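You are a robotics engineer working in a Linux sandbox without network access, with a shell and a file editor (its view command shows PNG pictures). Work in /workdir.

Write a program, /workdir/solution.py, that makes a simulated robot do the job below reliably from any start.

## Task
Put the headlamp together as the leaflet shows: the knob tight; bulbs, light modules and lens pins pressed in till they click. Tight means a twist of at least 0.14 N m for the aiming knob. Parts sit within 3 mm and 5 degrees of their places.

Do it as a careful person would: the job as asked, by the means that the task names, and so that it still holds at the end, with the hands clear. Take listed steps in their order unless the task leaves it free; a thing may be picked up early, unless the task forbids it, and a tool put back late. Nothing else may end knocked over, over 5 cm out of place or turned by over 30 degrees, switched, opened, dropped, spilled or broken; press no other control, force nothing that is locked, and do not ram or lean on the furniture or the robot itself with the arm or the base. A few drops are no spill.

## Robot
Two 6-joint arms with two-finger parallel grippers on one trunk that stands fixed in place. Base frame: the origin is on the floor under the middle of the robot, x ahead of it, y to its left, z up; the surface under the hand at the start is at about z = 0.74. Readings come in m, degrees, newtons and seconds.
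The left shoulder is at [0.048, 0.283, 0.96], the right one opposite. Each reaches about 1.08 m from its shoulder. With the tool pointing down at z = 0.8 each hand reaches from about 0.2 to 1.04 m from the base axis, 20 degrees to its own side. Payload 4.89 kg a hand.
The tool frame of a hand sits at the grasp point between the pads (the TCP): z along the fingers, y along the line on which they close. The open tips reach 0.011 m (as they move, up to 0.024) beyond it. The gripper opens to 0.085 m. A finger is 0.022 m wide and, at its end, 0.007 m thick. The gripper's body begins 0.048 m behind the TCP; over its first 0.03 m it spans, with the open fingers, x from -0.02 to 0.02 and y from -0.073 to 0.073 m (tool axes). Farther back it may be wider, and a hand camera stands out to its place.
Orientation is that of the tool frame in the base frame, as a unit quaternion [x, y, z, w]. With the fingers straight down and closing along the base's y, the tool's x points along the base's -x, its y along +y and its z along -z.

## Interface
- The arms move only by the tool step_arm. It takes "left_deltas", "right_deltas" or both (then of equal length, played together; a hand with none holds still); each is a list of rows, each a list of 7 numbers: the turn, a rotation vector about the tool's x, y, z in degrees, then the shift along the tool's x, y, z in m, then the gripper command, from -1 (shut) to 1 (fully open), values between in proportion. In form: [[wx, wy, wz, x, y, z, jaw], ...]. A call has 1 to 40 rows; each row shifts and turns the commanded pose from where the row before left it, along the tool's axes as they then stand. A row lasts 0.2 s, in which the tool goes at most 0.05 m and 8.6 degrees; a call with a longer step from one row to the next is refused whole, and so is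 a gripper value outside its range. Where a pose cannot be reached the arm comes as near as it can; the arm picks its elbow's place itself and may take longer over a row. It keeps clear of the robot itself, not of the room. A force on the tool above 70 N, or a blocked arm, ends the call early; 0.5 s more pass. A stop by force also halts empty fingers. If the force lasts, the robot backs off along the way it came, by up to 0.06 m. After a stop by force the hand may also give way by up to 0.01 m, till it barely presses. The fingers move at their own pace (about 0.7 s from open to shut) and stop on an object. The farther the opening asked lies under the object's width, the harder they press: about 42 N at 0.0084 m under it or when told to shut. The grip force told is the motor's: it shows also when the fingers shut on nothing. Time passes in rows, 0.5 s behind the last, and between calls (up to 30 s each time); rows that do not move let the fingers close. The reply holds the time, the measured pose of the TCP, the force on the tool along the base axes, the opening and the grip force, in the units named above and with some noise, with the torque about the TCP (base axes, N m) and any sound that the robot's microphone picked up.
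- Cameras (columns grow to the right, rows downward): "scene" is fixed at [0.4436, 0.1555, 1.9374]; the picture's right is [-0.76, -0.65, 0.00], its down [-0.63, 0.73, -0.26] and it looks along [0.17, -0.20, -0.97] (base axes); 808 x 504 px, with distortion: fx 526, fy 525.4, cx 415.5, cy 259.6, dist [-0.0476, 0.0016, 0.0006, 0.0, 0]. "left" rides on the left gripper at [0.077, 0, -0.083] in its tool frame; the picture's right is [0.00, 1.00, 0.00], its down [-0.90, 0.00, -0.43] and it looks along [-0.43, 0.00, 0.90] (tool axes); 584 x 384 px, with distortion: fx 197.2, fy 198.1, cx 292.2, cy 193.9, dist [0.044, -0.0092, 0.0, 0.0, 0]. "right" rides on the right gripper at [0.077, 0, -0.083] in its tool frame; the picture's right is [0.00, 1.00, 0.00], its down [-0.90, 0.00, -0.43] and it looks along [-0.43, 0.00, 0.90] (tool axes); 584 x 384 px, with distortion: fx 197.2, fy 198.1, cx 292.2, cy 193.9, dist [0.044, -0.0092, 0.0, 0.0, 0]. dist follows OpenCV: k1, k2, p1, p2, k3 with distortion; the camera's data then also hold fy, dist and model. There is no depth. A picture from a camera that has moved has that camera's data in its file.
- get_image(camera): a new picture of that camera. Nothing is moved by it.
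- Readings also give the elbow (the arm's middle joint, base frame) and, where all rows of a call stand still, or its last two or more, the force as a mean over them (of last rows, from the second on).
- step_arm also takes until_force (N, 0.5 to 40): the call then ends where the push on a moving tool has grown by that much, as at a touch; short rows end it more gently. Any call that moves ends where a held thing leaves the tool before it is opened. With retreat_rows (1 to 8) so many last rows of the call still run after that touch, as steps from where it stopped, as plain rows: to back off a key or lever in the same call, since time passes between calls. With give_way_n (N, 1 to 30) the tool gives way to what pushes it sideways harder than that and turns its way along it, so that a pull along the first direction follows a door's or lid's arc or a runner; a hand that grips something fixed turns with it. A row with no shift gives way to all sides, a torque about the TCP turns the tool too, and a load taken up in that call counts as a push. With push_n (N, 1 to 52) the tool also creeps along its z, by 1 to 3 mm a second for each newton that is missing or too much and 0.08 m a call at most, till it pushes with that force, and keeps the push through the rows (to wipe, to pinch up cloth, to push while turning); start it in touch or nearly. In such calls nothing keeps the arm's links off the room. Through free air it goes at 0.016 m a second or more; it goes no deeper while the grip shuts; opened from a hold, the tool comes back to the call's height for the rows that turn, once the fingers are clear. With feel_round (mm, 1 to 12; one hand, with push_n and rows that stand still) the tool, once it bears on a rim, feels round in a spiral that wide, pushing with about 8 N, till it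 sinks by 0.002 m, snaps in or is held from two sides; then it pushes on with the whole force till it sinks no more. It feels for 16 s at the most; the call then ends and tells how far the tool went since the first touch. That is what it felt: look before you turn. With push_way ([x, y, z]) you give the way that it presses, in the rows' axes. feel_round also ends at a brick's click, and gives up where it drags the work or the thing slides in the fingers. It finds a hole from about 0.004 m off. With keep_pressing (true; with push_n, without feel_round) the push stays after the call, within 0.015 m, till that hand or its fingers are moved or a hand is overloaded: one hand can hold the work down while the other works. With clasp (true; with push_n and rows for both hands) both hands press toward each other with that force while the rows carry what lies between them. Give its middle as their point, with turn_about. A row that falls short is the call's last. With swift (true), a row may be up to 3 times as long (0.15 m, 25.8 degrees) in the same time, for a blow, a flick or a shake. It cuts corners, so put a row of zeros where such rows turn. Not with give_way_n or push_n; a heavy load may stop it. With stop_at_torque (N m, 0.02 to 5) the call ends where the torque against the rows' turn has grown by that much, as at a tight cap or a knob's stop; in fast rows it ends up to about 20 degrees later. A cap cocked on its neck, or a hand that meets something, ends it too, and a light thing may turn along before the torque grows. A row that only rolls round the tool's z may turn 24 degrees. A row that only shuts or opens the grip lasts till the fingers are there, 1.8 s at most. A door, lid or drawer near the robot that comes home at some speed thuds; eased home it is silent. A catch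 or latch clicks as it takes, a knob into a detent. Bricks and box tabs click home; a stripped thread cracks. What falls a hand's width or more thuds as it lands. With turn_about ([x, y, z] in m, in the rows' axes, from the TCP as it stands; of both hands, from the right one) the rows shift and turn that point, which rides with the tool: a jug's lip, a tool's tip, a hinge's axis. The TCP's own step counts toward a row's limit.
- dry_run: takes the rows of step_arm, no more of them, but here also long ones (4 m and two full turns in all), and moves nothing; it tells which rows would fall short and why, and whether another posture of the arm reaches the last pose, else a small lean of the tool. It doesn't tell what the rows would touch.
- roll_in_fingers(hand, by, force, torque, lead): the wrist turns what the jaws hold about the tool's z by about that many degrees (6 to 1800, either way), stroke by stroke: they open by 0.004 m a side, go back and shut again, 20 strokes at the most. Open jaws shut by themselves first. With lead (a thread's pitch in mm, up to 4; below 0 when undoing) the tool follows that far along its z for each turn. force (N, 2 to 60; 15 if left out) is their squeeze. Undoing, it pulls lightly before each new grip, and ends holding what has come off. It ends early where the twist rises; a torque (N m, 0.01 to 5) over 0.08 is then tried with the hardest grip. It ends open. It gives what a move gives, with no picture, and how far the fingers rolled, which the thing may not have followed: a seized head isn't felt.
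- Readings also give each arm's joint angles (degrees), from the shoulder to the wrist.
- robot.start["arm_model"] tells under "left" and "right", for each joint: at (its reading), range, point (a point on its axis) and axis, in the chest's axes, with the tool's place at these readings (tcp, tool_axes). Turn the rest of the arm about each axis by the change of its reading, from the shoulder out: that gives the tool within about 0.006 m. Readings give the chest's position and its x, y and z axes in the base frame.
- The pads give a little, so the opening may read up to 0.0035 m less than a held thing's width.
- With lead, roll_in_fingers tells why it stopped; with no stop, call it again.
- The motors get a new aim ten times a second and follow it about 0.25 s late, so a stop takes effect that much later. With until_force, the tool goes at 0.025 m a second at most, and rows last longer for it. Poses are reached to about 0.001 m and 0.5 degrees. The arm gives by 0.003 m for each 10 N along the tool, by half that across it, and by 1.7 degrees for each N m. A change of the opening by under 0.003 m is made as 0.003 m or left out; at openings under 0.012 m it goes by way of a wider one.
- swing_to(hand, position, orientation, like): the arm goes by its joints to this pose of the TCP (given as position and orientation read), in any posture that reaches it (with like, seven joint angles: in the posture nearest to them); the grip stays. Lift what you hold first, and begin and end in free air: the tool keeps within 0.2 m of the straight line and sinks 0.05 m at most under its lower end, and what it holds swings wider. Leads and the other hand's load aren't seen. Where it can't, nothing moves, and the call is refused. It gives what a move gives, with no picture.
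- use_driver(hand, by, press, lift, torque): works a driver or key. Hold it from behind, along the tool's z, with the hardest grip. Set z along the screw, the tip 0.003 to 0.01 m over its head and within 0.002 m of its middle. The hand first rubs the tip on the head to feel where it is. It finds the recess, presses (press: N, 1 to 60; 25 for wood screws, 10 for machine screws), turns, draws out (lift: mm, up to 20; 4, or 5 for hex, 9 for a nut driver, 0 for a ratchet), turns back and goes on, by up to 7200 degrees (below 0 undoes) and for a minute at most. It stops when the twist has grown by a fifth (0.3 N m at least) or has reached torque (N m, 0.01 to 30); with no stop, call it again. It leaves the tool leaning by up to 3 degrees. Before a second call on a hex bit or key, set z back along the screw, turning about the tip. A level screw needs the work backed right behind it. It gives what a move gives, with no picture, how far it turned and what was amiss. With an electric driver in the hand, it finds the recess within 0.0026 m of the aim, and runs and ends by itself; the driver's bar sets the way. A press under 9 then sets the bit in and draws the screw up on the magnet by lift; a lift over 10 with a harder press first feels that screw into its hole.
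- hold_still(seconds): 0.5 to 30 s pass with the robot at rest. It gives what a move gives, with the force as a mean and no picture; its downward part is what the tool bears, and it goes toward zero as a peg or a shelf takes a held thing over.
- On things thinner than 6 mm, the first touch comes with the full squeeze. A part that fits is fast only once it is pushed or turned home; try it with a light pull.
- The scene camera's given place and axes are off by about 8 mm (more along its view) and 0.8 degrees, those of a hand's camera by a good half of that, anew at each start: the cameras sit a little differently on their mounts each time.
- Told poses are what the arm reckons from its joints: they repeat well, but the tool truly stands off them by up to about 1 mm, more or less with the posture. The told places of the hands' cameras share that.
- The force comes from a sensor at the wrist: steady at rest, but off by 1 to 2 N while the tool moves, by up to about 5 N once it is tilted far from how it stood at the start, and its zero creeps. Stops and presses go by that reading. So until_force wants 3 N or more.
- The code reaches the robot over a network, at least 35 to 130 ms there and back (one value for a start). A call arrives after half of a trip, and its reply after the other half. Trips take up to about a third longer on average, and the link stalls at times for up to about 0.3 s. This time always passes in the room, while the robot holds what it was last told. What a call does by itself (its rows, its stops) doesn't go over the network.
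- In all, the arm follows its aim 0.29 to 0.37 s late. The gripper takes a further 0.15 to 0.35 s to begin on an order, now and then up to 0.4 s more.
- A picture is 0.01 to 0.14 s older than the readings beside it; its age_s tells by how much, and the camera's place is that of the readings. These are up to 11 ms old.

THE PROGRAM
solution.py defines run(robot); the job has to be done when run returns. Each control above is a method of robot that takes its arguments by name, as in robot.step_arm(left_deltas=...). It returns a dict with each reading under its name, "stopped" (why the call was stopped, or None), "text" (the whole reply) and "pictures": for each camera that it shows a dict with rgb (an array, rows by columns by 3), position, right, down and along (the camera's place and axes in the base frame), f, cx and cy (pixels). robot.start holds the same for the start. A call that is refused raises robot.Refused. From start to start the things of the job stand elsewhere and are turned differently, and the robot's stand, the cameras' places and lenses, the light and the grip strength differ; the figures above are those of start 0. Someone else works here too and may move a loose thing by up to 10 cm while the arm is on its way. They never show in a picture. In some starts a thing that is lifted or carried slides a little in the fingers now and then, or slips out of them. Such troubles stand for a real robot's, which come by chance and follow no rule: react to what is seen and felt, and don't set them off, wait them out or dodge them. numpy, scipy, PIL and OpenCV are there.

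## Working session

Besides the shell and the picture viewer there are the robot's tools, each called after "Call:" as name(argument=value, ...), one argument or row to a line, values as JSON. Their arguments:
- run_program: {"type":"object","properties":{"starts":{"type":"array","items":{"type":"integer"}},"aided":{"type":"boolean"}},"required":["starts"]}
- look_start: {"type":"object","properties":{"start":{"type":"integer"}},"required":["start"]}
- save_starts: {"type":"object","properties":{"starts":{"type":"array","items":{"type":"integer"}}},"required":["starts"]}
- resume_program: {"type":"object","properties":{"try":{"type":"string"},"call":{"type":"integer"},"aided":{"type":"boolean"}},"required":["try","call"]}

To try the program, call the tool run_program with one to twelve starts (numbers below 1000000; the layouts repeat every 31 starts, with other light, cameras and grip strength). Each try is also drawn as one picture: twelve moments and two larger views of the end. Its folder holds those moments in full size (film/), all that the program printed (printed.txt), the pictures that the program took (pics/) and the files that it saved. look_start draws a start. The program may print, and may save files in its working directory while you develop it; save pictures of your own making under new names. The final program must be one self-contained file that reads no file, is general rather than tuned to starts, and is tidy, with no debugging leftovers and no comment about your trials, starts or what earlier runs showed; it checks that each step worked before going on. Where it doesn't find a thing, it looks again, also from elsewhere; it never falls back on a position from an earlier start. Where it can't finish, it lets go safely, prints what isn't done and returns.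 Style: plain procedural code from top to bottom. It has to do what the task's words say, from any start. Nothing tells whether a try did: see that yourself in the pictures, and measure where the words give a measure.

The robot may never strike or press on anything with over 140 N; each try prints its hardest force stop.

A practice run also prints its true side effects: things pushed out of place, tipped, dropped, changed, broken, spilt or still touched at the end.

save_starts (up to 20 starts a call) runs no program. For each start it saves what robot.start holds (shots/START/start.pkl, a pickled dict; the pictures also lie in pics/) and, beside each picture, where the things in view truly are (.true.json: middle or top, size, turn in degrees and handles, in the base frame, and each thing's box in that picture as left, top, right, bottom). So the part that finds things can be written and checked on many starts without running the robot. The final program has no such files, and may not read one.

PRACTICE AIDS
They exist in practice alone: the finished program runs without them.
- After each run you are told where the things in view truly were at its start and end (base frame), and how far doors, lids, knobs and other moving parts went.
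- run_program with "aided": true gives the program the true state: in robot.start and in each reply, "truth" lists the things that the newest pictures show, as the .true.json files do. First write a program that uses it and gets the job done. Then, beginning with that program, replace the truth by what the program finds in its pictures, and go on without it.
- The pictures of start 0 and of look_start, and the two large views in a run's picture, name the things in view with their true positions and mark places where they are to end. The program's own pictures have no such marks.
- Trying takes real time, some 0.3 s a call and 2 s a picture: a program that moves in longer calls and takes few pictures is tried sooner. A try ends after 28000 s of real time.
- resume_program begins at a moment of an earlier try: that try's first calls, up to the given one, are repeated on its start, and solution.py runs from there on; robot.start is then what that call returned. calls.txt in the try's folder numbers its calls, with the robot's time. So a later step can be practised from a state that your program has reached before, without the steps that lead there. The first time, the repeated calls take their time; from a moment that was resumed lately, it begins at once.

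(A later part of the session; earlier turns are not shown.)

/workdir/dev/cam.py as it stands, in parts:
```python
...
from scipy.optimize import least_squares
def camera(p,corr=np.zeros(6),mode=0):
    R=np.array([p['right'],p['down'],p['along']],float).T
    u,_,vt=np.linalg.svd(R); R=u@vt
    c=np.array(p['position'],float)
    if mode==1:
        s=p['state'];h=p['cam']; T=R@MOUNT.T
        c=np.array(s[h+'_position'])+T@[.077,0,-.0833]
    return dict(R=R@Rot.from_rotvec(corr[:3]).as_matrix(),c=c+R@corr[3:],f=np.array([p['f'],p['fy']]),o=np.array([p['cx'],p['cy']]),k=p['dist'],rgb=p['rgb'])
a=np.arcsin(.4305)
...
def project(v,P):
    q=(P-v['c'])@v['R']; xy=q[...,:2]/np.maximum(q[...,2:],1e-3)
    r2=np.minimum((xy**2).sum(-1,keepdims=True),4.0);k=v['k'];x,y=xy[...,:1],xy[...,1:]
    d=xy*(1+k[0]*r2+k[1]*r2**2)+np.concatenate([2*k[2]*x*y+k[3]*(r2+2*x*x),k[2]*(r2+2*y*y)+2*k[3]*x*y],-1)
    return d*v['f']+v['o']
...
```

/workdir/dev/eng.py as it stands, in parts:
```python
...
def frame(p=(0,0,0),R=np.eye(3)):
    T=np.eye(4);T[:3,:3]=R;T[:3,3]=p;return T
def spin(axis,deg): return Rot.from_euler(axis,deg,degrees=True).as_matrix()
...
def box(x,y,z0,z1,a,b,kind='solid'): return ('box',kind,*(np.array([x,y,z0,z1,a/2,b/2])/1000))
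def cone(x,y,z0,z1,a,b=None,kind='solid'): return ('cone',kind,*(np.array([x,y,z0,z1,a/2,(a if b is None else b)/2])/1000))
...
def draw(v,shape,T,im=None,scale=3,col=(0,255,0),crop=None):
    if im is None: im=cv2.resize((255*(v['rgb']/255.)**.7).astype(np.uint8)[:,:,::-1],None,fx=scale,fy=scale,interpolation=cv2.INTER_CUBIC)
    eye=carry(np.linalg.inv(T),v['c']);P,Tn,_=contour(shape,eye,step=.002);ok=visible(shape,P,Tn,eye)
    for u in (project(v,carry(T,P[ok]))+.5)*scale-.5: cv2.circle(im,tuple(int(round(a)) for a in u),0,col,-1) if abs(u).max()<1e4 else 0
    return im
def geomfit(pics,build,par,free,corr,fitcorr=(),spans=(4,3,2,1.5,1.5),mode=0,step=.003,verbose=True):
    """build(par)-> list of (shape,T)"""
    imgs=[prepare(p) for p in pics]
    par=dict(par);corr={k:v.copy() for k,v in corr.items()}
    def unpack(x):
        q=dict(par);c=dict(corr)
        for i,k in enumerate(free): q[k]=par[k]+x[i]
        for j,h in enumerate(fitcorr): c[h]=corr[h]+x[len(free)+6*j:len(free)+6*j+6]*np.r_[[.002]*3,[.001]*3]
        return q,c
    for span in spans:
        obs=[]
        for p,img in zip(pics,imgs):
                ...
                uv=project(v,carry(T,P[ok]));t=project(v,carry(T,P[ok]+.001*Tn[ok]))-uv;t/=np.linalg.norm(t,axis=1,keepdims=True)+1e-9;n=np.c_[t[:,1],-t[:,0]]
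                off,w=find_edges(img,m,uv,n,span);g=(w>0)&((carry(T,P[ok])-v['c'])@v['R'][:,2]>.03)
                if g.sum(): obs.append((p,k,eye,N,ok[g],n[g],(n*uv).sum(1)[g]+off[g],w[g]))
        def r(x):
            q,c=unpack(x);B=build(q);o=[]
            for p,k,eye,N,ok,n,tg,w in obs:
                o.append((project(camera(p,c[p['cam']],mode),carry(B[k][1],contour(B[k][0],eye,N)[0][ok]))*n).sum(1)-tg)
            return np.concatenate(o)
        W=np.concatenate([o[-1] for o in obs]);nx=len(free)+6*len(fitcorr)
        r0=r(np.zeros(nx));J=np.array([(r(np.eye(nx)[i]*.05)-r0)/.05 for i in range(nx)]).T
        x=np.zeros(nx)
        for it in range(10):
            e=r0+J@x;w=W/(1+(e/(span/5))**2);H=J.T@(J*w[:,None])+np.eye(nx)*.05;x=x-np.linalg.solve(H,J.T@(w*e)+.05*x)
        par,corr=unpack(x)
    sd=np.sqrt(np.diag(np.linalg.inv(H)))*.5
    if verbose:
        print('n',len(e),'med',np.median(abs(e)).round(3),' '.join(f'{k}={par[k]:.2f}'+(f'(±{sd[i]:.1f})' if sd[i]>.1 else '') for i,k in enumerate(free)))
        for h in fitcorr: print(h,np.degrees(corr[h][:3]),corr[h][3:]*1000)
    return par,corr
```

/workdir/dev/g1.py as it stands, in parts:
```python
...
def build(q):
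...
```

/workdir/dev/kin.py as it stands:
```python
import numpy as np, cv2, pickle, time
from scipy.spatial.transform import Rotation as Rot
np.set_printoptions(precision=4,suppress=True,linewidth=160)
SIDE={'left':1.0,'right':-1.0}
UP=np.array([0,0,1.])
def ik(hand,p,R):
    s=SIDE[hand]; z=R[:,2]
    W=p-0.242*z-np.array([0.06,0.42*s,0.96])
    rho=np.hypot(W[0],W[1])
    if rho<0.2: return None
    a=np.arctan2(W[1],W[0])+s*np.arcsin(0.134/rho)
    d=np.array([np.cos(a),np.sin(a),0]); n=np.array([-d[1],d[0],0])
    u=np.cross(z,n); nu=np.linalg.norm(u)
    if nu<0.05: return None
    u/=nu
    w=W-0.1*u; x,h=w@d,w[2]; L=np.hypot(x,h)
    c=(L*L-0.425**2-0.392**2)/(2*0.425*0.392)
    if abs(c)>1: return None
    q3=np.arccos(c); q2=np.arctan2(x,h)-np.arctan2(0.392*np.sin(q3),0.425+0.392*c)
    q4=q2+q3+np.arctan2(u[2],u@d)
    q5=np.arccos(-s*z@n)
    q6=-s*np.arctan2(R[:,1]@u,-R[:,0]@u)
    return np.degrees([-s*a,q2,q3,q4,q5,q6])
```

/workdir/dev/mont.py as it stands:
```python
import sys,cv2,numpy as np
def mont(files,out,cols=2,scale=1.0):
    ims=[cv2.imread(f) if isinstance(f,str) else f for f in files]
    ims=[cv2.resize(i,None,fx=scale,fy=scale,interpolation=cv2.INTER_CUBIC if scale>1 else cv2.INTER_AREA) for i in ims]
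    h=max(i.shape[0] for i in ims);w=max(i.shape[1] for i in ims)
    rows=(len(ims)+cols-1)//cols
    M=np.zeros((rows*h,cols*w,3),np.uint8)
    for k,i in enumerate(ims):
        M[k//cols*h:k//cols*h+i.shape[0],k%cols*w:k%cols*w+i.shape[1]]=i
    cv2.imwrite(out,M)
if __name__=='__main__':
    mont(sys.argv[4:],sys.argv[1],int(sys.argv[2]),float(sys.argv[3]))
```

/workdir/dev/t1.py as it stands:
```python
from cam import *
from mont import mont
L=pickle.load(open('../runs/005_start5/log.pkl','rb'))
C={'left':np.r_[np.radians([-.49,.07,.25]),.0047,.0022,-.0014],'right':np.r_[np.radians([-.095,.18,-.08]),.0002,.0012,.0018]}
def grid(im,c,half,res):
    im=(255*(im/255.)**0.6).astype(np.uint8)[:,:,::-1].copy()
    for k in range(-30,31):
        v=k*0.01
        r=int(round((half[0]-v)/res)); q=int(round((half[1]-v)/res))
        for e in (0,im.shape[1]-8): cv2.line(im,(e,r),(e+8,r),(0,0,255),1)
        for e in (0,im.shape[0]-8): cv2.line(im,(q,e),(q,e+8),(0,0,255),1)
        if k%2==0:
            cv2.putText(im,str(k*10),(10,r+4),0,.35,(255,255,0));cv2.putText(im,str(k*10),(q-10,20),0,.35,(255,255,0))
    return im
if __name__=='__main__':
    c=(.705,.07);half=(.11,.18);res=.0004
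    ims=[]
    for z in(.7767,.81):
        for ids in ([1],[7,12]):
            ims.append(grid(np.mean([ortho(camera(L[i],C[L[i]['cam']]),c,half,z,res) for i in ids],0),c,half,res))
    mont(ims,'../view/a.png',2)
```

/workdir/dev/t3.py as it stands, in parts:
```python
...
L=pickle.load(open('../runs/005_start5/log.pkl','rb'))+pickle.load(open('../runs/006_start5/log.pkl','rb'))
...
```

View /workdir/view/a.png

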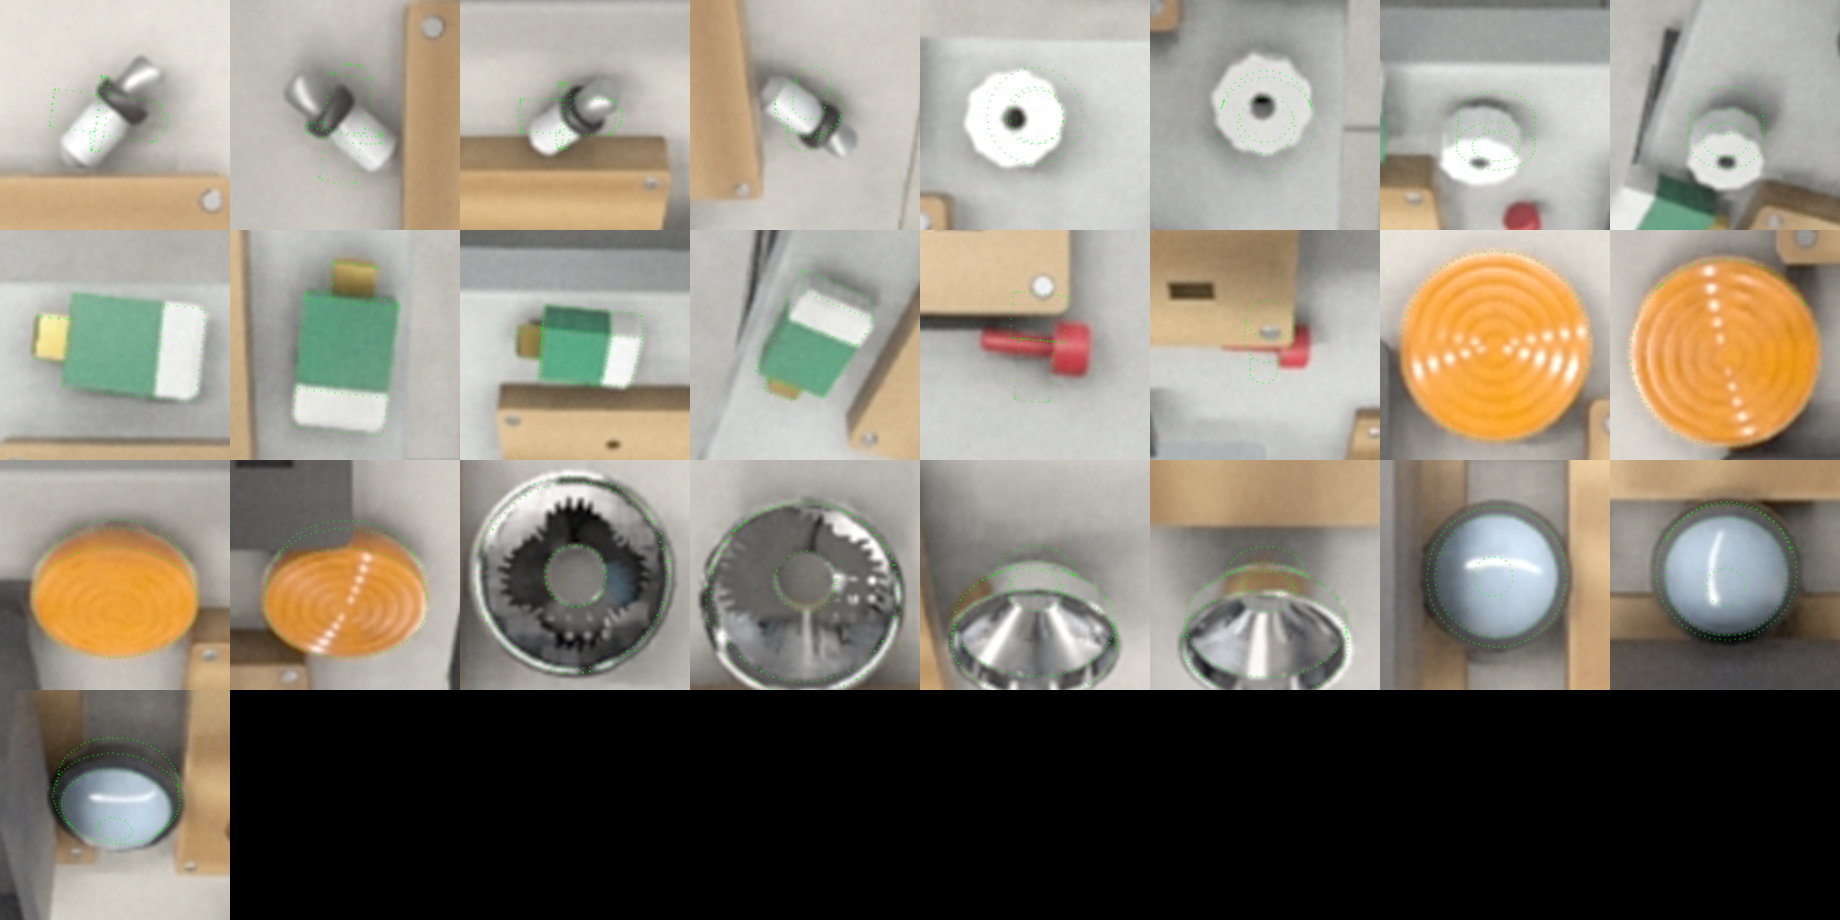

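```bash
cd /workdir/dev; python3 - <<'E'
s=open('cam.py').read()
s=s.replace("def camera(p,corr=np.zeros(6),mode=0):","def camera(p,corr=np.zeros(6),mode=0):\n    corr=np.r_[corr,np.zeros(10-len(corr))]")
s=s.replace("c=c+R@corr[3:],f=np.array([p['f'],p['fy']]),o=np.array([p['cx'],p['cy']]),k=p['dist']","c=c+R@corr[3:6],f=np.array([p['f'],p['fy']])+corr[6],o=np.array([p['cx'],p['cy']])+corr[7:9],k=p['dist']+np.array([corr[9],0,0,0,0])")
open('cam.py','w').write(s)
s=open('eng.py').read()
s=s.replace("c[h]=corr[h]+x[len(free)+6*j:len(free)+6*j+6]*np.r_[[.002]*3,[.001]*3]","c[h]=corr[h]+x[len(free)+10*j:len(free)+10*j+10]*np.r_[[.002]*3,[.001]*3,np.array([1,1,1,.003])*intr]")
s=s.replace("corr={k:v.copy() for k,v in corr.items()}","corr={k:np.r_[v,np.zeros(10-len(v))] for k,v in corr.items()}").replace("6*len(fitcorr)","10*len(fitcorr)").replace("verbose=True):","verbose=True,intr=0):").replace("corr[h][3:]*1000)","corr[h][3:6]*1000,corr[h][6:])")
open('eng.py','w').write(s)
E
cat > g4.py <<'E'
from eng import *
from t3 import L
import g1
p0,C=pickle.load(open('g1.pkl','rb'))
def G(q): return type('G',(),q)
d=dict(X=704.6,Y=68.65,Z=740,yaw=0,x=-180,y=-299,z=16,a=98,b=222,hx=-205,hy=-288,p=46,d=6.6,sx=-157,sy=-288,t=7,w=13)
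def allb(q):
    g=G(q);B=frame(np.array([g.X,g.Y,g.Z])/1000,spin('z',g.yaw))
    s=[box(g.x,g.y,0,g.z,g.a,g.b)]
    for k in(-1.5,-.5,.5,1.5): s+=[cone(g.hx,g.hy+k*g.p,g.z-10,g.z,g.d,kind='hole'),box(g.sx,g.sy+k*g.p,g.z-8,g.z,g.t,g.w,'hole')]
    l=[box(-75,290,0,18,280,220)]+[cone(x,290+k*75,8,18,D,kind='hole') for k in(-1,0,1) for x,D in((-60,13),(30,28))]
    return [(H,B),(s,B),(l,B)]
H=g1.build(p0)[0][0]
for h in('left','right'):
  pics=[p for p in L if p['cam']==h and p['tag'] in('housing','rboard','lboard','mod','knob','pin')]
  for intr in(0,1):
    q,c=geomfit(pics,allb,d,list(d) if h=='right' else ['X','Y','Z','yaw'],C,(h,),spans=(3,2,1.5,1.5),intr=intr,step=.006)
    if intr: C[h]=c[h]
pickle.dump(C,open('g4.pkl','wb'))
E
python3 g4.py
```

```text
n 14439 med 0.258 X=704.56 Y=68.61 Z=740.47 yaw=-0.06
left [-0.6569  0.0134  0.16  ] [ 5.1318  1.668  -2.2014] [0. 0. 0. 0.]
n 14435 med 0.233 X=704.57 Y=68.61 Z=740.24 yaw=-0.06
left [-0.6061  0.0401  0.1795] [ 4.6063  1.8434 -3.4527] [ 1.2997 -0.4321 -0.0009  0.0025]
n 11337 med 0.26 X=705.02 Y=70.10 Z=739.61 yaw=0.02 x=-180.25 y=-300.02 z=16.75 a=95.97 b=219.99 hx=-205.25 hy=-288.97 p=46.03 d=6.49 sx=-158.24 sy=-288.96 t=7.29 w=13.36
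right [-0.1578  0.2675 -0.2389] [-0.2339  0.979   1.0048] [0. 0. 0. 0.]
n 11354 med 0.254 X=705.04 Y=70.10 Z=739.59 yaw=0.00 x=-180.17 y=-300.05 z=16.73 a=96.03 b=220.06 hx=-205.21 hy=-289.03 p=46.05 d=6.48 sx=-158.17 sy=-289.02 t=7.28 w=13.35
right [-0.1829  0.2611 -0.2232] [-0.5476  0.8462  0.3583] [ 0.672  -0.359  -0.0581  0.0006]
```

```bash
cd /workdir/dev; cat > g5.py <<'E'
from eng import *
from t3 import L
from mont import mont
C=pickle.load(open('g4.pkl','rb'))
def G(q): return type('G',(),q)
def P(g): return frame(np.array([g.x,g.y,g.z])/1000,spin('z',g.yaw)@spin('y',g.tilt))
out=[]
def fit(ids,f,d,fixed=()):
    b=lambda q:[(f(G(q)),P(G(q)))]
    d,_=geomfit([L[i] for i in ids],b,d,[k for k in ('x','y','z','yaw','tilt') if k not in fixed],C,spans=(6,4,3,2),step=.001,verbose=False)
    q,_=geomfit([L[i] for i in ids],b,d,[k for k in d if k not in fixed],C,spans=(2,1.5,1.5),step=.001)
    for i in ids[:4]:
        v=camera(L[i],C[L[i]['cam']]);im=draw(v,f(G(q)),P(G(q)),scale=4);u=(project(v,P(G(q))[:3,3])*4).astype(int)
        out.append(cv2.getRectSubPix(im,(280,280),(float(u[0]),float(u[1]))))
fit([55,56,57,58],lambda g:[cone(0,0,-20,g.a,g.A),cone(0,0,g.a,g.b,g.B),cone(0,0,g.b,g.c,g.Cc),cone(0,0,g.c,g.e,g.Cc,g.D)],dict(x=471.6,y=432,z=748,yaw=-42,tilt=96,a=-8,b=-2,c=16,e=20,A=12,B=18,Cc=14,D=7))
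fit([80,81,82,83],lambda g:[cone(0,0,0,g.h,g.D),cone(0,0,0,g.h,g.d,kind='hole')],dict(x=454,y=-101,z=740,yaw=0,tilt=0,h=17,D=27,d=6.5),('yaw','tilt','z'))
fit([84,85,86,87],lambda g:[box(0,0,-24,g.a,g.t,g.w),box(0,0,g.a,g.b,g.T,g.W),box(0,0,g.b,g.c,g.T,g.W)],dict(x=449,y=-306,z=747,yaw=84,tilt=90,a=-14,b=13,c=24,t=6,w=12,T=14,W=26))
fit([88,90],lambda g:[cone(0,0,-15.5,g.a,g.A),cone(0,0,g.a,g.b,g.B)],dict(x=582,y=-129,z=748,yaw=88,tilt=90,a=5.5,b=15.5,A=6,B=16))
fit([63,64,65,66],lambda g:[cone(0,0,0,g.f,g.A),cone(0,0,g.f,g.a,g.A,g.B),cone(0,0,g.a,g.b,g.B),cone(0,0,0,g.f,g.i,kind='hole'),cone(0,0,g.f,g.a,g.i,g.I,kind='hole'),cone(0,0,g.a,g.b,g.I,kind='hole')],dict(x=551.6,y=507.6,z=740,yaw=0,tilt=0,f=8,a=26,b=36,A=26,B=58,I=52,i=20),('yaw','tilt','z','B','b'))
mont(out,'../view/a.png',6)
E
python3 g5.py
```

```text
n 965 med 0.334 x=471.81 y=432.14 z=748.84 yaw=-42.03(±0.2) tilt=94.47(±0.3) a=-8.28(±0.1) b=-2.44(±0.1) c=15.90(±0.1) e=19.79(±0.2) A=11.13(±0.2) B=16.91(±0.1) Cc=12.87 D=4.46(±0.4)
n 645 med 0.308 x=454.72 y=-100.88 h=20.29 D=25.69 d=6.24(±0.1)
n 1277 med 0.166 x=449.01 y=-305.23 z=747.04 yaw=84.13 tilt=89.77(±0.2) a=-13.82 b=11.98 c=23.72(±0.1) t=4.95(±0.4) w=12.14(±0.1) T=13.77(±0.2) W=26.04
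n 289 med 0.228 x=582.51 y=-128.33(±0.2) z=748.60(±0.1) yaw=86.30(±0.4) tilt=89.50(±0.5) a=4.85(±0.2) b=14.53(±0.2) A=4.92(±0.1) B=14.99(±0.2)
n 3530 med 0.409 x=551.98 y=507.49 f=9.10(±0.1) a=27.30 A=31.06(±0.2) I=52.69 i=19.75
```

View /workdir/view/a.png

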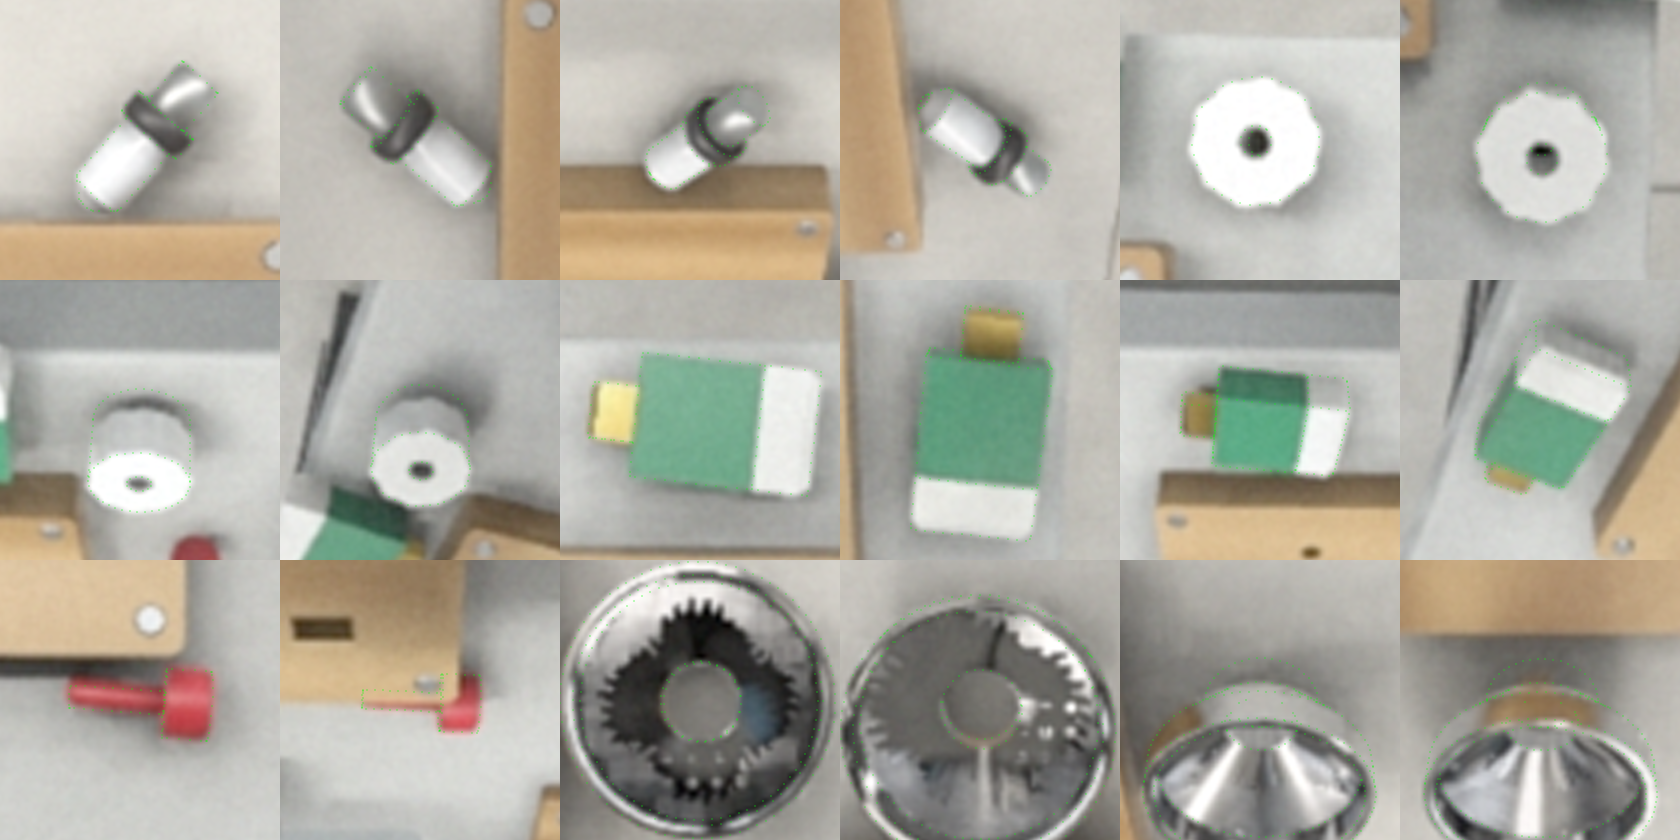

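```bash
cd /workdir
cat > dev/mv.py <<'E'
def frame(p=(0,0,0),R=np.eye(3)):
    T=np.eye(4);T[:3,:3]=R;T[:3,3]=p;return T
def spin(axis,deg): return Rot.from_euler(axis,deg,degrees=True).as_matrix()
S={};CMD={};JAW={'left':1.,'right':1.}
def down(yaw=0,pitch=0,roll=0): return spin('z',yaw)@np.diag([-1.,1,-1])@spin('yx',[pitch,roll])
def meas(h): return frame(S['r'][h+'_position'],Rot.from_quat(S['r'][h+'_orientation']).as_matrix())
def begin(robot):
    S['robot']=robot;S['r']=robot.start
    if 'left_position' not in S['r']: S['r']=robot.hold_still(seconds=.5)
    for h in SIDE: CMD[h]=meas(h);JAW[h]=S['r'][h+'_opening']/.0425-1 if S['r'][h+'_gripper_force']<5 else -1;JAW[h]=min(1,JAW[h])
def say(h,tag):
    r=S['r'];E=meas(h)
    extra=[l for l in r['text'].split('\n') if not l.startswith(('left','right','chest','time_s'))]
    print(f"{tag:10s} t{r['time_s']} p{E[:3,3]*1000} e{((E[:3,3]-CMD[h][:3,3])*1000).round(1)} {np.degrees(Rot.from_matrix(E[:3,:3]@CMD[h][:3,:3].T).as_rotvec()).round(1)} F{r[h+'_contact_force']} T{r[h+'_torque']} w{r[h+'_opening']*1000:.1f} g{r[h+'_gripper_force']}",*extra)
def go(h,p=None,R=None,w=None,v=0.04,tag=None,still=0,**kw):
    T0=CMD[h];p=T0[:3,3] if p is None else np.array(p,float);R=T0[:3,:3] if R is None else R
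    if w is not None: JAW[h]=float(np.clip(w/.0425-1,-1,1))
    rv=Rot.from_matrix(T0[:3,:3].T@R).as_rotvec();d=p-T0[:3,3]
    n=max(1,int(np.ceil(max(np.linalg.norm(d)/v,np.degrees(np.linalg.norm(rv))/8))))
    rows=[[*map(float,np.degrees(rv/n)),*map(float,(T0[:3,:3]@Rot.from_rotvec(rv*i/n).as_matrix()).T@d/n),JAW[h]] for i in range(n)]+[[0,0,0,0,0,0,JAW[h]]]*still
    for i in range(0,len(rows),40):
        S['r']=S['robot'].step_arm(**{h+'_deltas':rows[i:i+40]},**kw)
        if S['r']['stopped']: break
    CMD[h]=frame(p,R)
    if tag or S['r']['stopped']: say(h,tag or 'STOP')
    if S['r']['stopped'] or 'push_n' in kw: CMD[h]=frame(meas(h)[:3,3],R)
    return S['r']
def rel(h,d,**kw): return go(h,CMD[h][:3,3]+d,**kw)
def hold(h,s=.5,tag='hold'): S['r']=S['robot'].hold_still(seconds=s);say(h,tag)
def reach(w): return np.sqrt(0.0575**2-(w/2-0.0055)**2)-0.033
def pic(c): return S['robot'].get_image(camera=c)
E
cat > dev/e4.py <<'E'
def run(robot):
    begin(robot);h='right'
    B={'right':np.array([.70515,.06973,.74]),'left':np.array([.70428,.06952,.74])}
    go('left',[0.40,0.65,1.05],down(0))
    go(h,[.5,-.2,.9],down(0),tag='far');hold(h);hold(h,1)
    go(h,[.4548,-.1013,.85],down(90),w=.04,tag='above');hold(h)
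    go(h,[.4548,-.1013,.750+reach(.026)],v=.015,tag='down');hold(h)
    go(h,w=0,tag='shut');hold(h)
    rel(h,[0,0,.1],tag='up');pic(h)
    K=B[h]+[0,-.147,0]
    go(h,K+[0,0,.13],tag='over')
    go(h,K+[0,0,.062+.004+.01+reach(.026)],v=.015,tag='near');pic(h)
    rel(h,[0,0,-.02],v=.002,until_force=4,tag='touch');hold(h)
    go(h,push_n=6,still=8,feel_round=3,tag='feel');pic(h)
    for i in range(3):
        S['r']=robot.roll_in_fingers(hand=h,by=360,force=15,torque=0.2,lead=1.0);say(h,'roll')
    CMD[h]=meas(h);JAW[h]=S['r'][h+'_opening']/.0425-1
    pic(h)
    go(h,w=.036);rel(h,[0,0,.06],tag='up');pic(h)
E
cat dev/kin.py dev/mv.py dev/e4.py > solution.py
cat > dev/out.sh <<'E'
d=$(ls -d /workdir/runs/*/ | tail -1); echo $d; cut -c1-${1:-420} $d/printed.txt
E
```

```text
(no output)
```

Call:
run_program(
  starts=[5],
)

```text
start 5: the program ran to its end; ended at 112 s after 26 calls; force stops 0; side effects: none; picture: runs/007_start5/film.png
truly, at the start (base frame, m): reflector bowl middle [0.552, 0.509, 0.758], turned 137.0 degrees; reflector bowl middle [0.821, 0.336, 0.758], turned -69.0 degrees; reflector bowl middle [0.673, 0.529, 0.758], turned -82.0 degrees; projector lens middle [0.715, 0.222, 0.763], turned -99.0 degrees; amber cover middle [0.474, 0.222, 0.748], turned 130.0 degrees; headlamp mask middle [0.53, 0.07, 0.756], turned -90.0 degrees; polished headlamp lens middle [0.705, -0.255, 0.77], turned -90.0 degrees; white bulb middle [0.651, 0.224, 0.75], turned 44.0 degrees; white bulb middle [0.472, 0.433, 0.748], turned -103.0 degrees; amber bulb middle [0.805, 0.047, 0.748], turned -108.0 degrees; running light module middle [0.449, -0.305, 0.747], turned 174.0 degrees; running light module middle [0.615, 0.068, 0.747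], turned -144.0 degrees; running light module middle [0.441, -0.228, 0.747], turned 133.0 degrees; running light module middle [0.447, -0.147, 0.747], turned -97.0 degrees; lens pin middle [0.844, -0.224, 0.748], turned -14.0 degrees; lens pin middle [0.582, -0.129, 0.748], turned -95.0 degrees
truly, at the end (base frame, m): reflector bowl middle [0.552, 0.509, 0.758], turned 137.0 degrees; reflector bowl middle [0.821, 0.336, 0.758], turned -69.0 degrees; reflector bowl middle [0.673, 0.529, 0.758], turned -82.0 degrees; projector lens middle [0.715, 0.222, 0.763], turned -99.0 degrees; amber cover middle [0.474, 0.222, 0.748], turned 130.0 degrees; headlamp mask middle [0.53, 0.07, 0.756], turned -90.0 degrees; polished headlamp lens middle [0.705, -0.255, 0.77], turned -90.0 degrees; white bulb middle [0.651, 0.224, 0.75], turned 44.0 degrees; white bulb middle [0.472, 0.433, 0.748], turned -103.0 degrees; amber bulb middle [0.805, 0.047, 0.748], turned -108.0 degrees; running light module middle [0.449, -0.305, 0.747], turned 174.0 degrees; running light module middle [0.615, 0.068, 0.747], turned -144.0 degrees; running light module middle [0.441, -0.228, 0.747], turned 133.0 degrees; running light module middle [0.447, -0.147, 0.747], turned -97.0 degrees; lens pin middle [0.844, -0.224, 0.748], turned -14.0 degrees; lens pin middle [0.582, -0.129, 0.748], turned -95.0 degrees
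F[-0.6, 0.0, -0.2] T[0.01, -0.08, -0.01] w85.3 g0.0
above      t9.6 p[ 454.4 -101.5  848.9] e[-0.4 -0.2 -1.1] [0.1 0.2 0.2] F[0.1, -0.1, 0.2] T[0.03, 0.0, -0.01] w40.0 g0.1
hold       t10.6 p[ 454.6 -101.7  849. ] e[-0.2 -0.4 -1. ] [0.2 0.2 0. ] F[0.3, -0.1, 0.5] T[0.02, 0.02, -0.01] w40.0 g0.0
down       t12.5 p[ 454.7 -101.   772.9] e[-0.1  0.3 -1.1] [0.1 0.2 0.2] F[-0.3, -0.1, 0.2] T[0.01, -0.05, 0.0] w40.0 g0.0
hold       t13.6 p[ 454.7 -101.   773. ] e[-0.1  0.3 -1. ] [0.2 0.2 0.2] F[0.3, -0.1, 0.4] T[0.01, 0.03, -0.01] w40.0 g0.2
shut       t15.1 p[ 454.7 -101.   773. ] e[-0.1  0.3 -1. ] [0.2 0.2 0.2] F[-0.4, 0.1, 0.2] T[-0.02, -0.07, -0.01] w25.6 g49.3
hold       t16.1 p[ 454.7 -101.   773. ] e[-0.1  0.3 -1. ] [0.2 0.2 0.2] F[-0.2, 0.1, 0.0] T[-0.03, -0.03, -0.01] w25.6 g49.9
up         t17.4 p[ 454.2 -101.1  872.8] e[-0.6  0.2 -1.2] [0.1 0.2 0. ] F[0.0, 0.1, -0.3] T[0.0, -0.01, -0.02] w25.6 g50.0
over       t19.6 p[705.2 -77.5 868.6] e[ 0.  -0.2 -1.4] [ 0.2 -0.   0. ] F[0.1, -0.1, -0.1] T[0.0, 0.01, 0.01] w25.6 g49.4
near       t20.7 p[705.3 -77.4 839.1] e[ 0.1 -0.1 -0.9] [ 0.2 -0.   0. ] F[-0.2, -0.2, -0.1] T[0.03, -0.06, 0.0] w25.6 g49.9
touch      t22.5 p[705.3 -76.7 833.7] e[ 0.1  0.6 13.7] [ 0.2 -0.   0. ] F[0.0, 0.4, 0.2] T[0.07, 0.03, -0.02] w25.6 g49.7 stopped in row 6 (right hand): the force on the tool changed by as much as was asked; the commanded pose now lies on the row's line, as far along as the tool got
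hold       t23.5 p[705.4 -76.9 833.9] e[ 0.1 -0.2  0.2] [ 0.2 -0.   0. ] F[0.1, 0.2, 0.4] T[0.01, 0.04, -0.02] w25.6 g50.1
feel       t28.7 p[705.2 -76.2 829.3] e[-0.1  0.5 -4.4] [0.6 0.5 0.2] F[-0.1, 1.7, -0.1] T[-0.01, -0.03, -0.01] w25.6 g50.1 the right tool went since the first touch: [-0.0002, 0.0003, -0.0043] stopped in row 9 (right hand): it sank and bears again, or is held from two sides; the commanded pose is now the measured one
roll       t49.8 p[705.  -76.7 828.4] e[-0.2 -0.5 -0.9] [  -0.1    1.1 -180. ] F[0.4, 0.0, -0.5] T[-0.01, 0.03, -0.02] w38.4 g0.0 fingers rolled: 360.0 strokes: 3
roll       t80.1 p[704.7 -76.2 828.8] e[-0.5  0.  -0.5] [   0.8    0.8 -179.7] F[0.2, -0.1, 0.4] T[0.04, 0.02, -0.02] w38.4 g0.0 fingers rolled: 360.0 strokes: 3
roll       t109.7 p[704.6 -76.5 828. ] e[-0.6 -0.3 -1.3] [   1.9    0.9 -179.3] F[0.0, 0.0, 0.0] T[0.02, -0.01, -0.01] w37.9 g0.1 fingers rolled: 360.0 strokes: 3
up         t112.4 p[704.6 -76.6 888.4] e[ 0.  -0.1  0.4] [0. 0. 0.] F[-0.5, 0.1, 0.0] T[0.0, -0.08, -0.03] w34.9 g0.0
```

```bash
sh /workdir/dev/out.sh 600
```

```text
/workdir/runs/007_start5/
far        t3.8 p[ 499.6 -200.3  900.2] e[-0.4 -0.3  0.2] [ 0.2 -0.1  0. ] F[-0.3, 0.1, 0.1] T[-0.01, -0.04, -0.01] w85.3 g0.0
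hold       t4.9 p[ 499.6 -200.   900. ] e[-0.4  0.   0. ] [0. 0. 0.] F[-0.5, 0.3, -0.2] T[-0.04, -0.06, -0.01] w85.3 g0.0
hold       t6.4 p[ 499.6 -200.   900.1] e[-0.4  0.   0.1] [0. 0. 0.] F[-0.6, 0.0, -0.2] T[0.01, -0.08, -0.01] w85.3 g0.0
above      t9.6 p[ 454.4 -101.5  848.9] e[-0.4 -0.2 -1.1] [0.1 0.2 0.2] F[0.1, -0.1, 0.2] T[0.03, 0.0, -0.01] w40.0 g0.1
hold       t10.6 p[ 454.6 -101.7  849. ] e[-0.2 -0.4 -1. ] [0.2 0.2 0. ] F[0.3, -0.1, 0.5] T[0.02, 0.02, -0.01] w40.0 g0.0
down       t12.5 p[ 454.7 -101.   772.9] e[-0.1  0.3 -1.1] [0.1 0.2 0.2] F[-0.3, -0.1, 0.2] T[0.01, -0.05, 0.0] w40.0 g0.0
hold       t13.6 p[ 454.7 -101.   773. ] e[-0.1  0.3 -1. ] [0.2 0.2 0.2] F[0.3, -0.1, 0.4] T[0.01, 0.03, -0.01] w40.0 g0.2
shut       t15.1 p[ 454.7 -101.   773. ] e[-0.1  0.3 -1. ] [0.2 0.2 0.2] F[-0.4, 0.1, 0.2] T[-0.02, -0.07, -0.01] w25.6 g49.3
hold       t16.1 p[ 454.7 -101.   773. ] e[-0.1  0.3 -1. ] [0.2 0.2 0.2] F[-0.2, 0.1, 0.0] T[-0.03, -0.03, -0.01] w25.6 g49.9
up         t17.4 p[ 454.2 -101.1  872.8] e[-0.6  0.2 -1.2] [0.1 0.2 0. ] F[0.0, 0.1, -0.3] T[0.0, -0.01, -0.02] w25.6 g50.0
over       t19.6 p[705.2 -77.5 868.6] e[ 0.  -0.2 -1.4] [ 0.2 -0.   0. ] F[0.1, -0.1, -0.1] T[0.0, 0.01, 0.01] w25.6 g49.4
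near       t20.7 p[705.3 -77.4 839.1] e[ 0.1 -0.1 -0.9] [ 0.2 -0.   0. ] F[-0.2, -0.2, -0.1] T[0.03, -0.06, 0.0] w25.6 g49.9
touch      t22.5 p[705.3 -76.7 833.7] e[ 0.1  0.6 13.7] [ 0.2 -0.   0. ] F[0.0, 0.4, 0.2] T[0.07, 0.03, -0.02] w25.6 g49.7 stopped in row 6 (right hand): the force on the tool changed by as much as was asked; the commanded pose now lies on the row's line, as far along as the tool got
hold       t23.5 p[705.4 -76.9 833.9] e[ 0.1 -0.2  0.2] [ 0.2 -0.   0. ] F[0.1, 0.2, 0.4] T[0.01, 0.04, -0.02] w25.6 g50.1
feel       t28.7 p[705.2 -76.2 829.3] e[-0.1  0.5 -4.4] [0.6 0.5 0.2] F[-0.1, 1.7, -0.1] T[-0.01, -0.03, -0.01] w25.6 g50.1 the right tool went since the first touch: [-0.0002, 0.0003, -0.0043] stopped in row 9 (right hand): it sank and bears again, or is held from two sides; the commanded pose is now the measured one
roll       t49.8 p[705.  -76.7 828.4] e[-0.2 -0.5 -0.9] [  -0.1    1.1 -180. ] F[0.4, 0.0, -0.5] T[-0.01, 0.03, -0.02] w38.4 g0.0 fingers rolled: 360.0 strokes: 3
roll       t80.1 p[704.7 -76.2 828.8] e[-0.5  0.  -0.5] [   0.8    0.8 -179.7] F[0.2, -0.1, 0.4] T[0.04, 0.02, -0.02] w38.4 g0.0 fingers rolled: 360.0 strokes: 3
roll       t109.7 p[704.6 -76.5 828. ] e[-0.6 -0.3 -1.3] [   1.9    0.9 -179.3] F[0.0, 0.0, 0.0] T[0.02, -0.01, -0.01] w37.9 g0.1 fingers rolled: 360.0 strokes: 3
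up         t112.4 p[704.6 -76.6 888.4] e[ 0.  -0.1  0.4] [0. 0. 0.] F[-0.5, 0.1, 0.0] T[0.0, -0.08, -0.03] w34.9 g0.0
```

```bash
cd /workdir; cat > dev/last.sh <<'E'
# usage: last.sh cols scale crop(y0,y1,x0,x1) [which]
d=$(ls -d /workdir/runs/*/ | tail -1)
python3 - "$d" "$@" <<'P'
import sys,glob,cv2
sys.path.insert(0,'/workdir/dev')
from mont import mont
import numpy as np
d=sys.argv[1];cols=int(sys.argv[2]);sc=float(sys.argv[3]);c=eval(sys.argv[4]) if len(sys.argv)>4 else (0,999,0,999)
f=[x for x in sorted(glob.glob(d+'pics/*.png')) if not x.split('/')[-1].startswith('000')]
if len(sys.argv)>5: f=eval('f'+sys.argv[5])
ims=[]
for x in f:
    im=cv2.imread(x)
    if 'scene' not in x: im=cv2.rotate(im[c[0]:c[1],c[2]:c[3]],cv2.ROTATE_180)
    im=(255*(im/255.)**.75).astype(np.uint8);cv2.putText(im,x.split('/')[-1][:-4],(2,10),0,.35,(0,255,255));ims.append(im)
mont(ims,'/workdir/view/a.png',cols,sc);print(len(f))
P
E
sh dev/last.sh 3 2 "(100,330,160,430)"
```

```text
5
```

View /workdir/view/a.png

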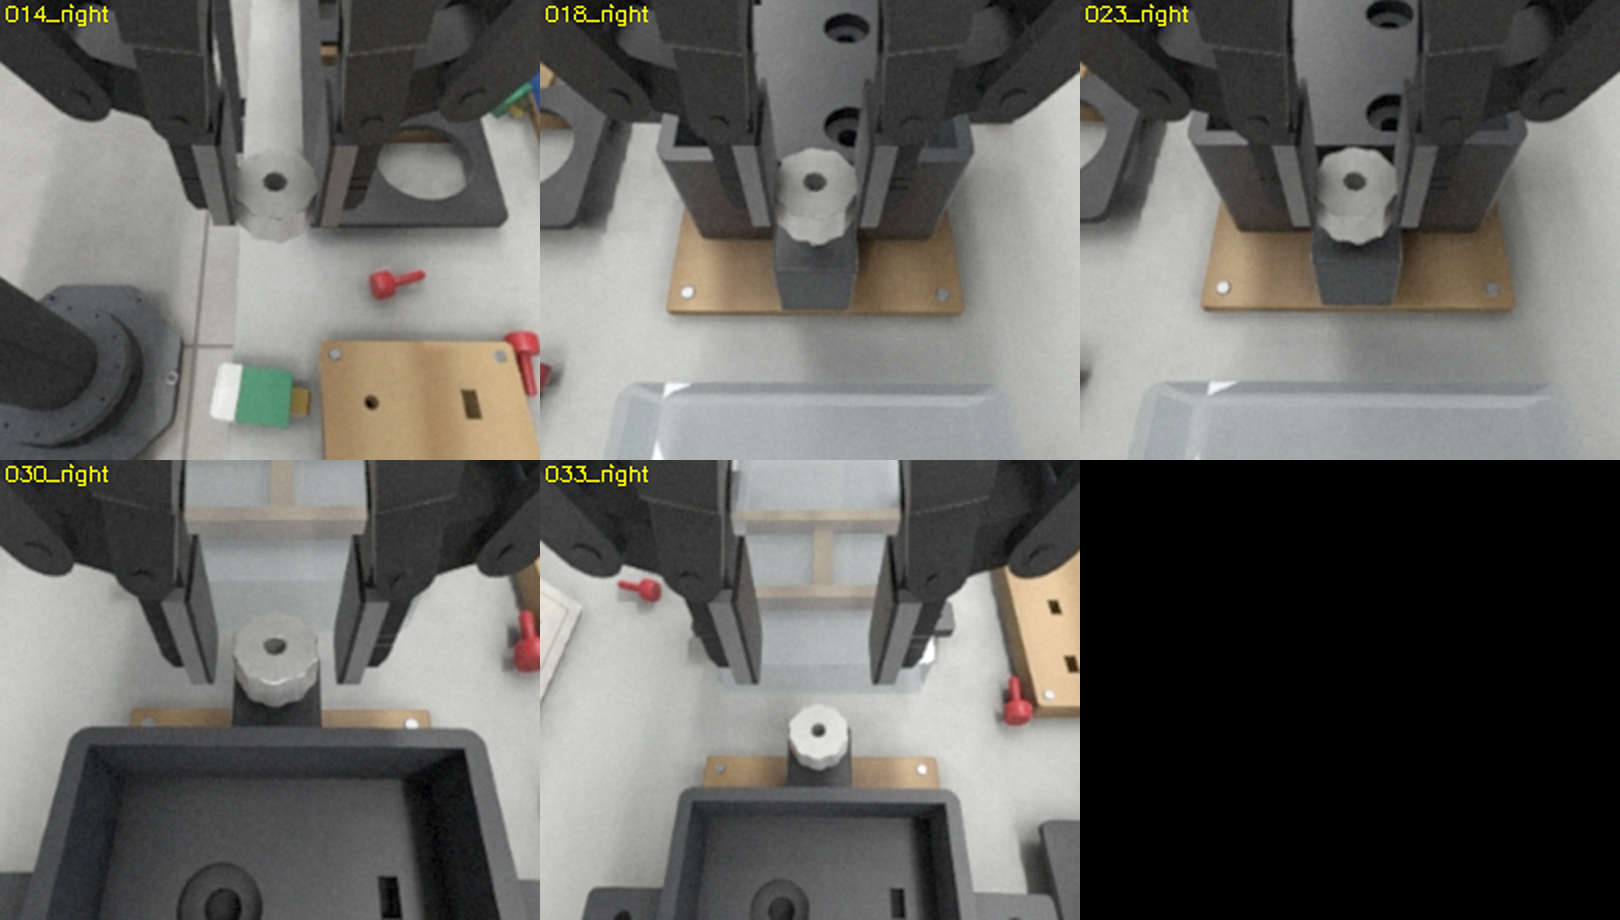

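```bash
cd /workdir; tail -8 runs/007_start5/calls.txt; cat > dev/e5.py <<'E'
def run(robot):
    begin(robot);h='right'
    for i in range(4):
        S['r']=robot.roll_in_fingers(hand=h,by=360,force=15,torque=0.2,lead=1.0);say(h,'roll');print(S['r']['right_joint angles'],[k for k in S['r'] if not k.startswith(('left','right'))])
        pic(h)
E
cat dev/kin.py dev/mv.py dev/e5.py > solution.py
```

```text
19 28.8 s get_image
20 49.8 s roll_in_fingers
21 80.1 s roll_in_fingers
22 109.7 s roll_in_fingers
23 109.7 s get_image
24 111.3 s step_arm
25 112.4 s step_arm
26 112.5 s get_image
```

Call:
resume_program(
  try="007_start5",
  call=22,
)

```text
start 5: the program ran to its end; ended at 224 s after 8 calls; force stops 0; side effects: none; picture: runs/008_start5/film.png
truly, at the start (base frame, m): reflector bowl middle [0.552, 0.509, 0.758], turned 137.0 degrees; reflector bowl middle [0.821, 0.336, 0.758], turned -69.0 degrees; reflector bowl middle [0.673, 0.529, 0.758], turned -82.0 degrees; projector lens middle [0.715, 0.222, 0.763], turned -99.0 degrees; amber cover middle [0.474, 0.222, 0.748], turned 130.0 degrees; headlamp mask middle [0.53, 0.07, 0.756], turned -90.0 degrees; polished headlamp lens middle [0.705, -0.255, 0.77], turned -90.0 degrees; white bulb middle [0.651, 0.224, 0.75], turned 44.0 degrees; white bulb middle [0.472, 0.433, 0.748], turned -103.0 degrees; amber bulb middle [0.805, 0.047, 0.748], turned -108.0 degrees; running light module middle [0.449, -0.305, 0.747], turned 174.0 degrees; running light module middle [0.615, 0.068, 0.747], turned -144.0 degrees; running light module middle [0.441, -0.228, 0.747], turned 133.0 degrees; running light module middle [0.447, -0.147, 0.747], turned -97.0 degrees; lens pin middle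 [0.844, -0.224, 0.748], turned -14.0 degrees; lens pin middle [0.582, -0.129, 0.748], turned -95.0 degrees
truly, at the end (base frame, m): reflector bowl middle [0.552, 0.509, 0.758], turned 137.0 degrees; reflector bowl middle [0.821, 0.336, 0.758], turned -69.0 degrees; reflector bowl middle [0.673, 0.529, 0.758], turned -82.0 degrees; projector lens middle [0.715, 0.222, 0.763], turned -99.0 degrees; amber cover middle [0.474, 0.222, 0.748], turned 130.0 degrees; headlamp mask middle [0.53, 0.07, 0.756], turned -90.0 degrees; polished headlamp lens middle [0.705, -0.255, 0.77], turned -90.0 degrees; white bulb middle [0.651, 0.224, 0.75], turned 44.0 degrees; white bulb middle [0.472, 0.433, 0.748], turned -103.0 degrees; amber bulb middle [0.805, 0.047, 0.748], turned -108.0 degrees; running light module middle [0.449, -0.305, 0.747], turned 174.0 degrees; running light module middle [0.615, 0.068, 0.747], turned -144.0 degrees; running light module middle [0.441, -0.228, 0.747], turned 133.0 degrees; running light module middle [0.447, -0.147, 0.747], turned -97.0 degrees; lens pin middle [0.844, -0.224, 0.748], turned -14.0 degrees; lens pin middle [0.582, -0.129, 0.748], turned -95.0 degrees
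roll       t140.3 p[704.6 -76.6 828.1] e[-0.1 -0.3  0.1] [-0.2 -0.2  0.2] F[-0.1, -0.5, -0.1] T[0.06, -0.05, -0.01] w37.7 g0.0 fingers rolled: 360.0 strokes: 3
[17.5, 41.5, 0.0, 81.1, 124.0, 90.1, 106.6] ['stopped', 'text', 'time_s', 'chest position', 'chest axes', 'fingers rolled', 'strokes', 'pictures']
roll       t169.9 p[704.4 -76.2 828.2] e[-0.3  0.1  0.2] [-0.6 -0.7  0.8] F[0.7, -0.5, -0.1] T[0.07, 0.1, 0.0] w37.7 g0.0 fingers rolled: 360.0 strokes: 3
[17.7, 41.4, 0.0, 81.3, 124.5, 90.5, 106.2] ['stopped', 'text', 'time_s', 'chest position', 'chest axes', 'fingers rolled', 'strokes', 'pictures']
roll       t209.9 p[704.4 -76.3 829.8] e[-0.3  0.   1.8] [-2.9 -1.4 76. ] F[0.0, 0.0, 0.2] T[0.01, -0.02, 0.0] w37.7 g0.1 fingers rolled: 308.0 strokes: 4 stopped: the twist at the wrist rose to the torque asked for
[17.8, 41.1, 0.0, 81.7, 125.1, 90.8, 31.2] ['stopped', 'text', 'time_s', 'chest position', 'chest axes', 'fingers rolled', 'strokes', 'pictures']
roll       t223.5 p[704.4 -76.3 829.9] e[-0.3  0.   1.9] [-2.9 -1.3 74.1] F[0.2, 0.0, 0.0] T[-0.01, 0.01, -0.01] w38.4 g0.0 fingers rolled: 0.0 strokes: 2 stopped: the twist at the wrist rose to the torque asked for
[17.7, 41.1, 0.0, 81.7, 125.0, 90.7, 32.9] ['stopped', 'text', 'time_s', 'chest position', 'chest axes', 'fingers rolled', 'strokes', 'pictures']
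```

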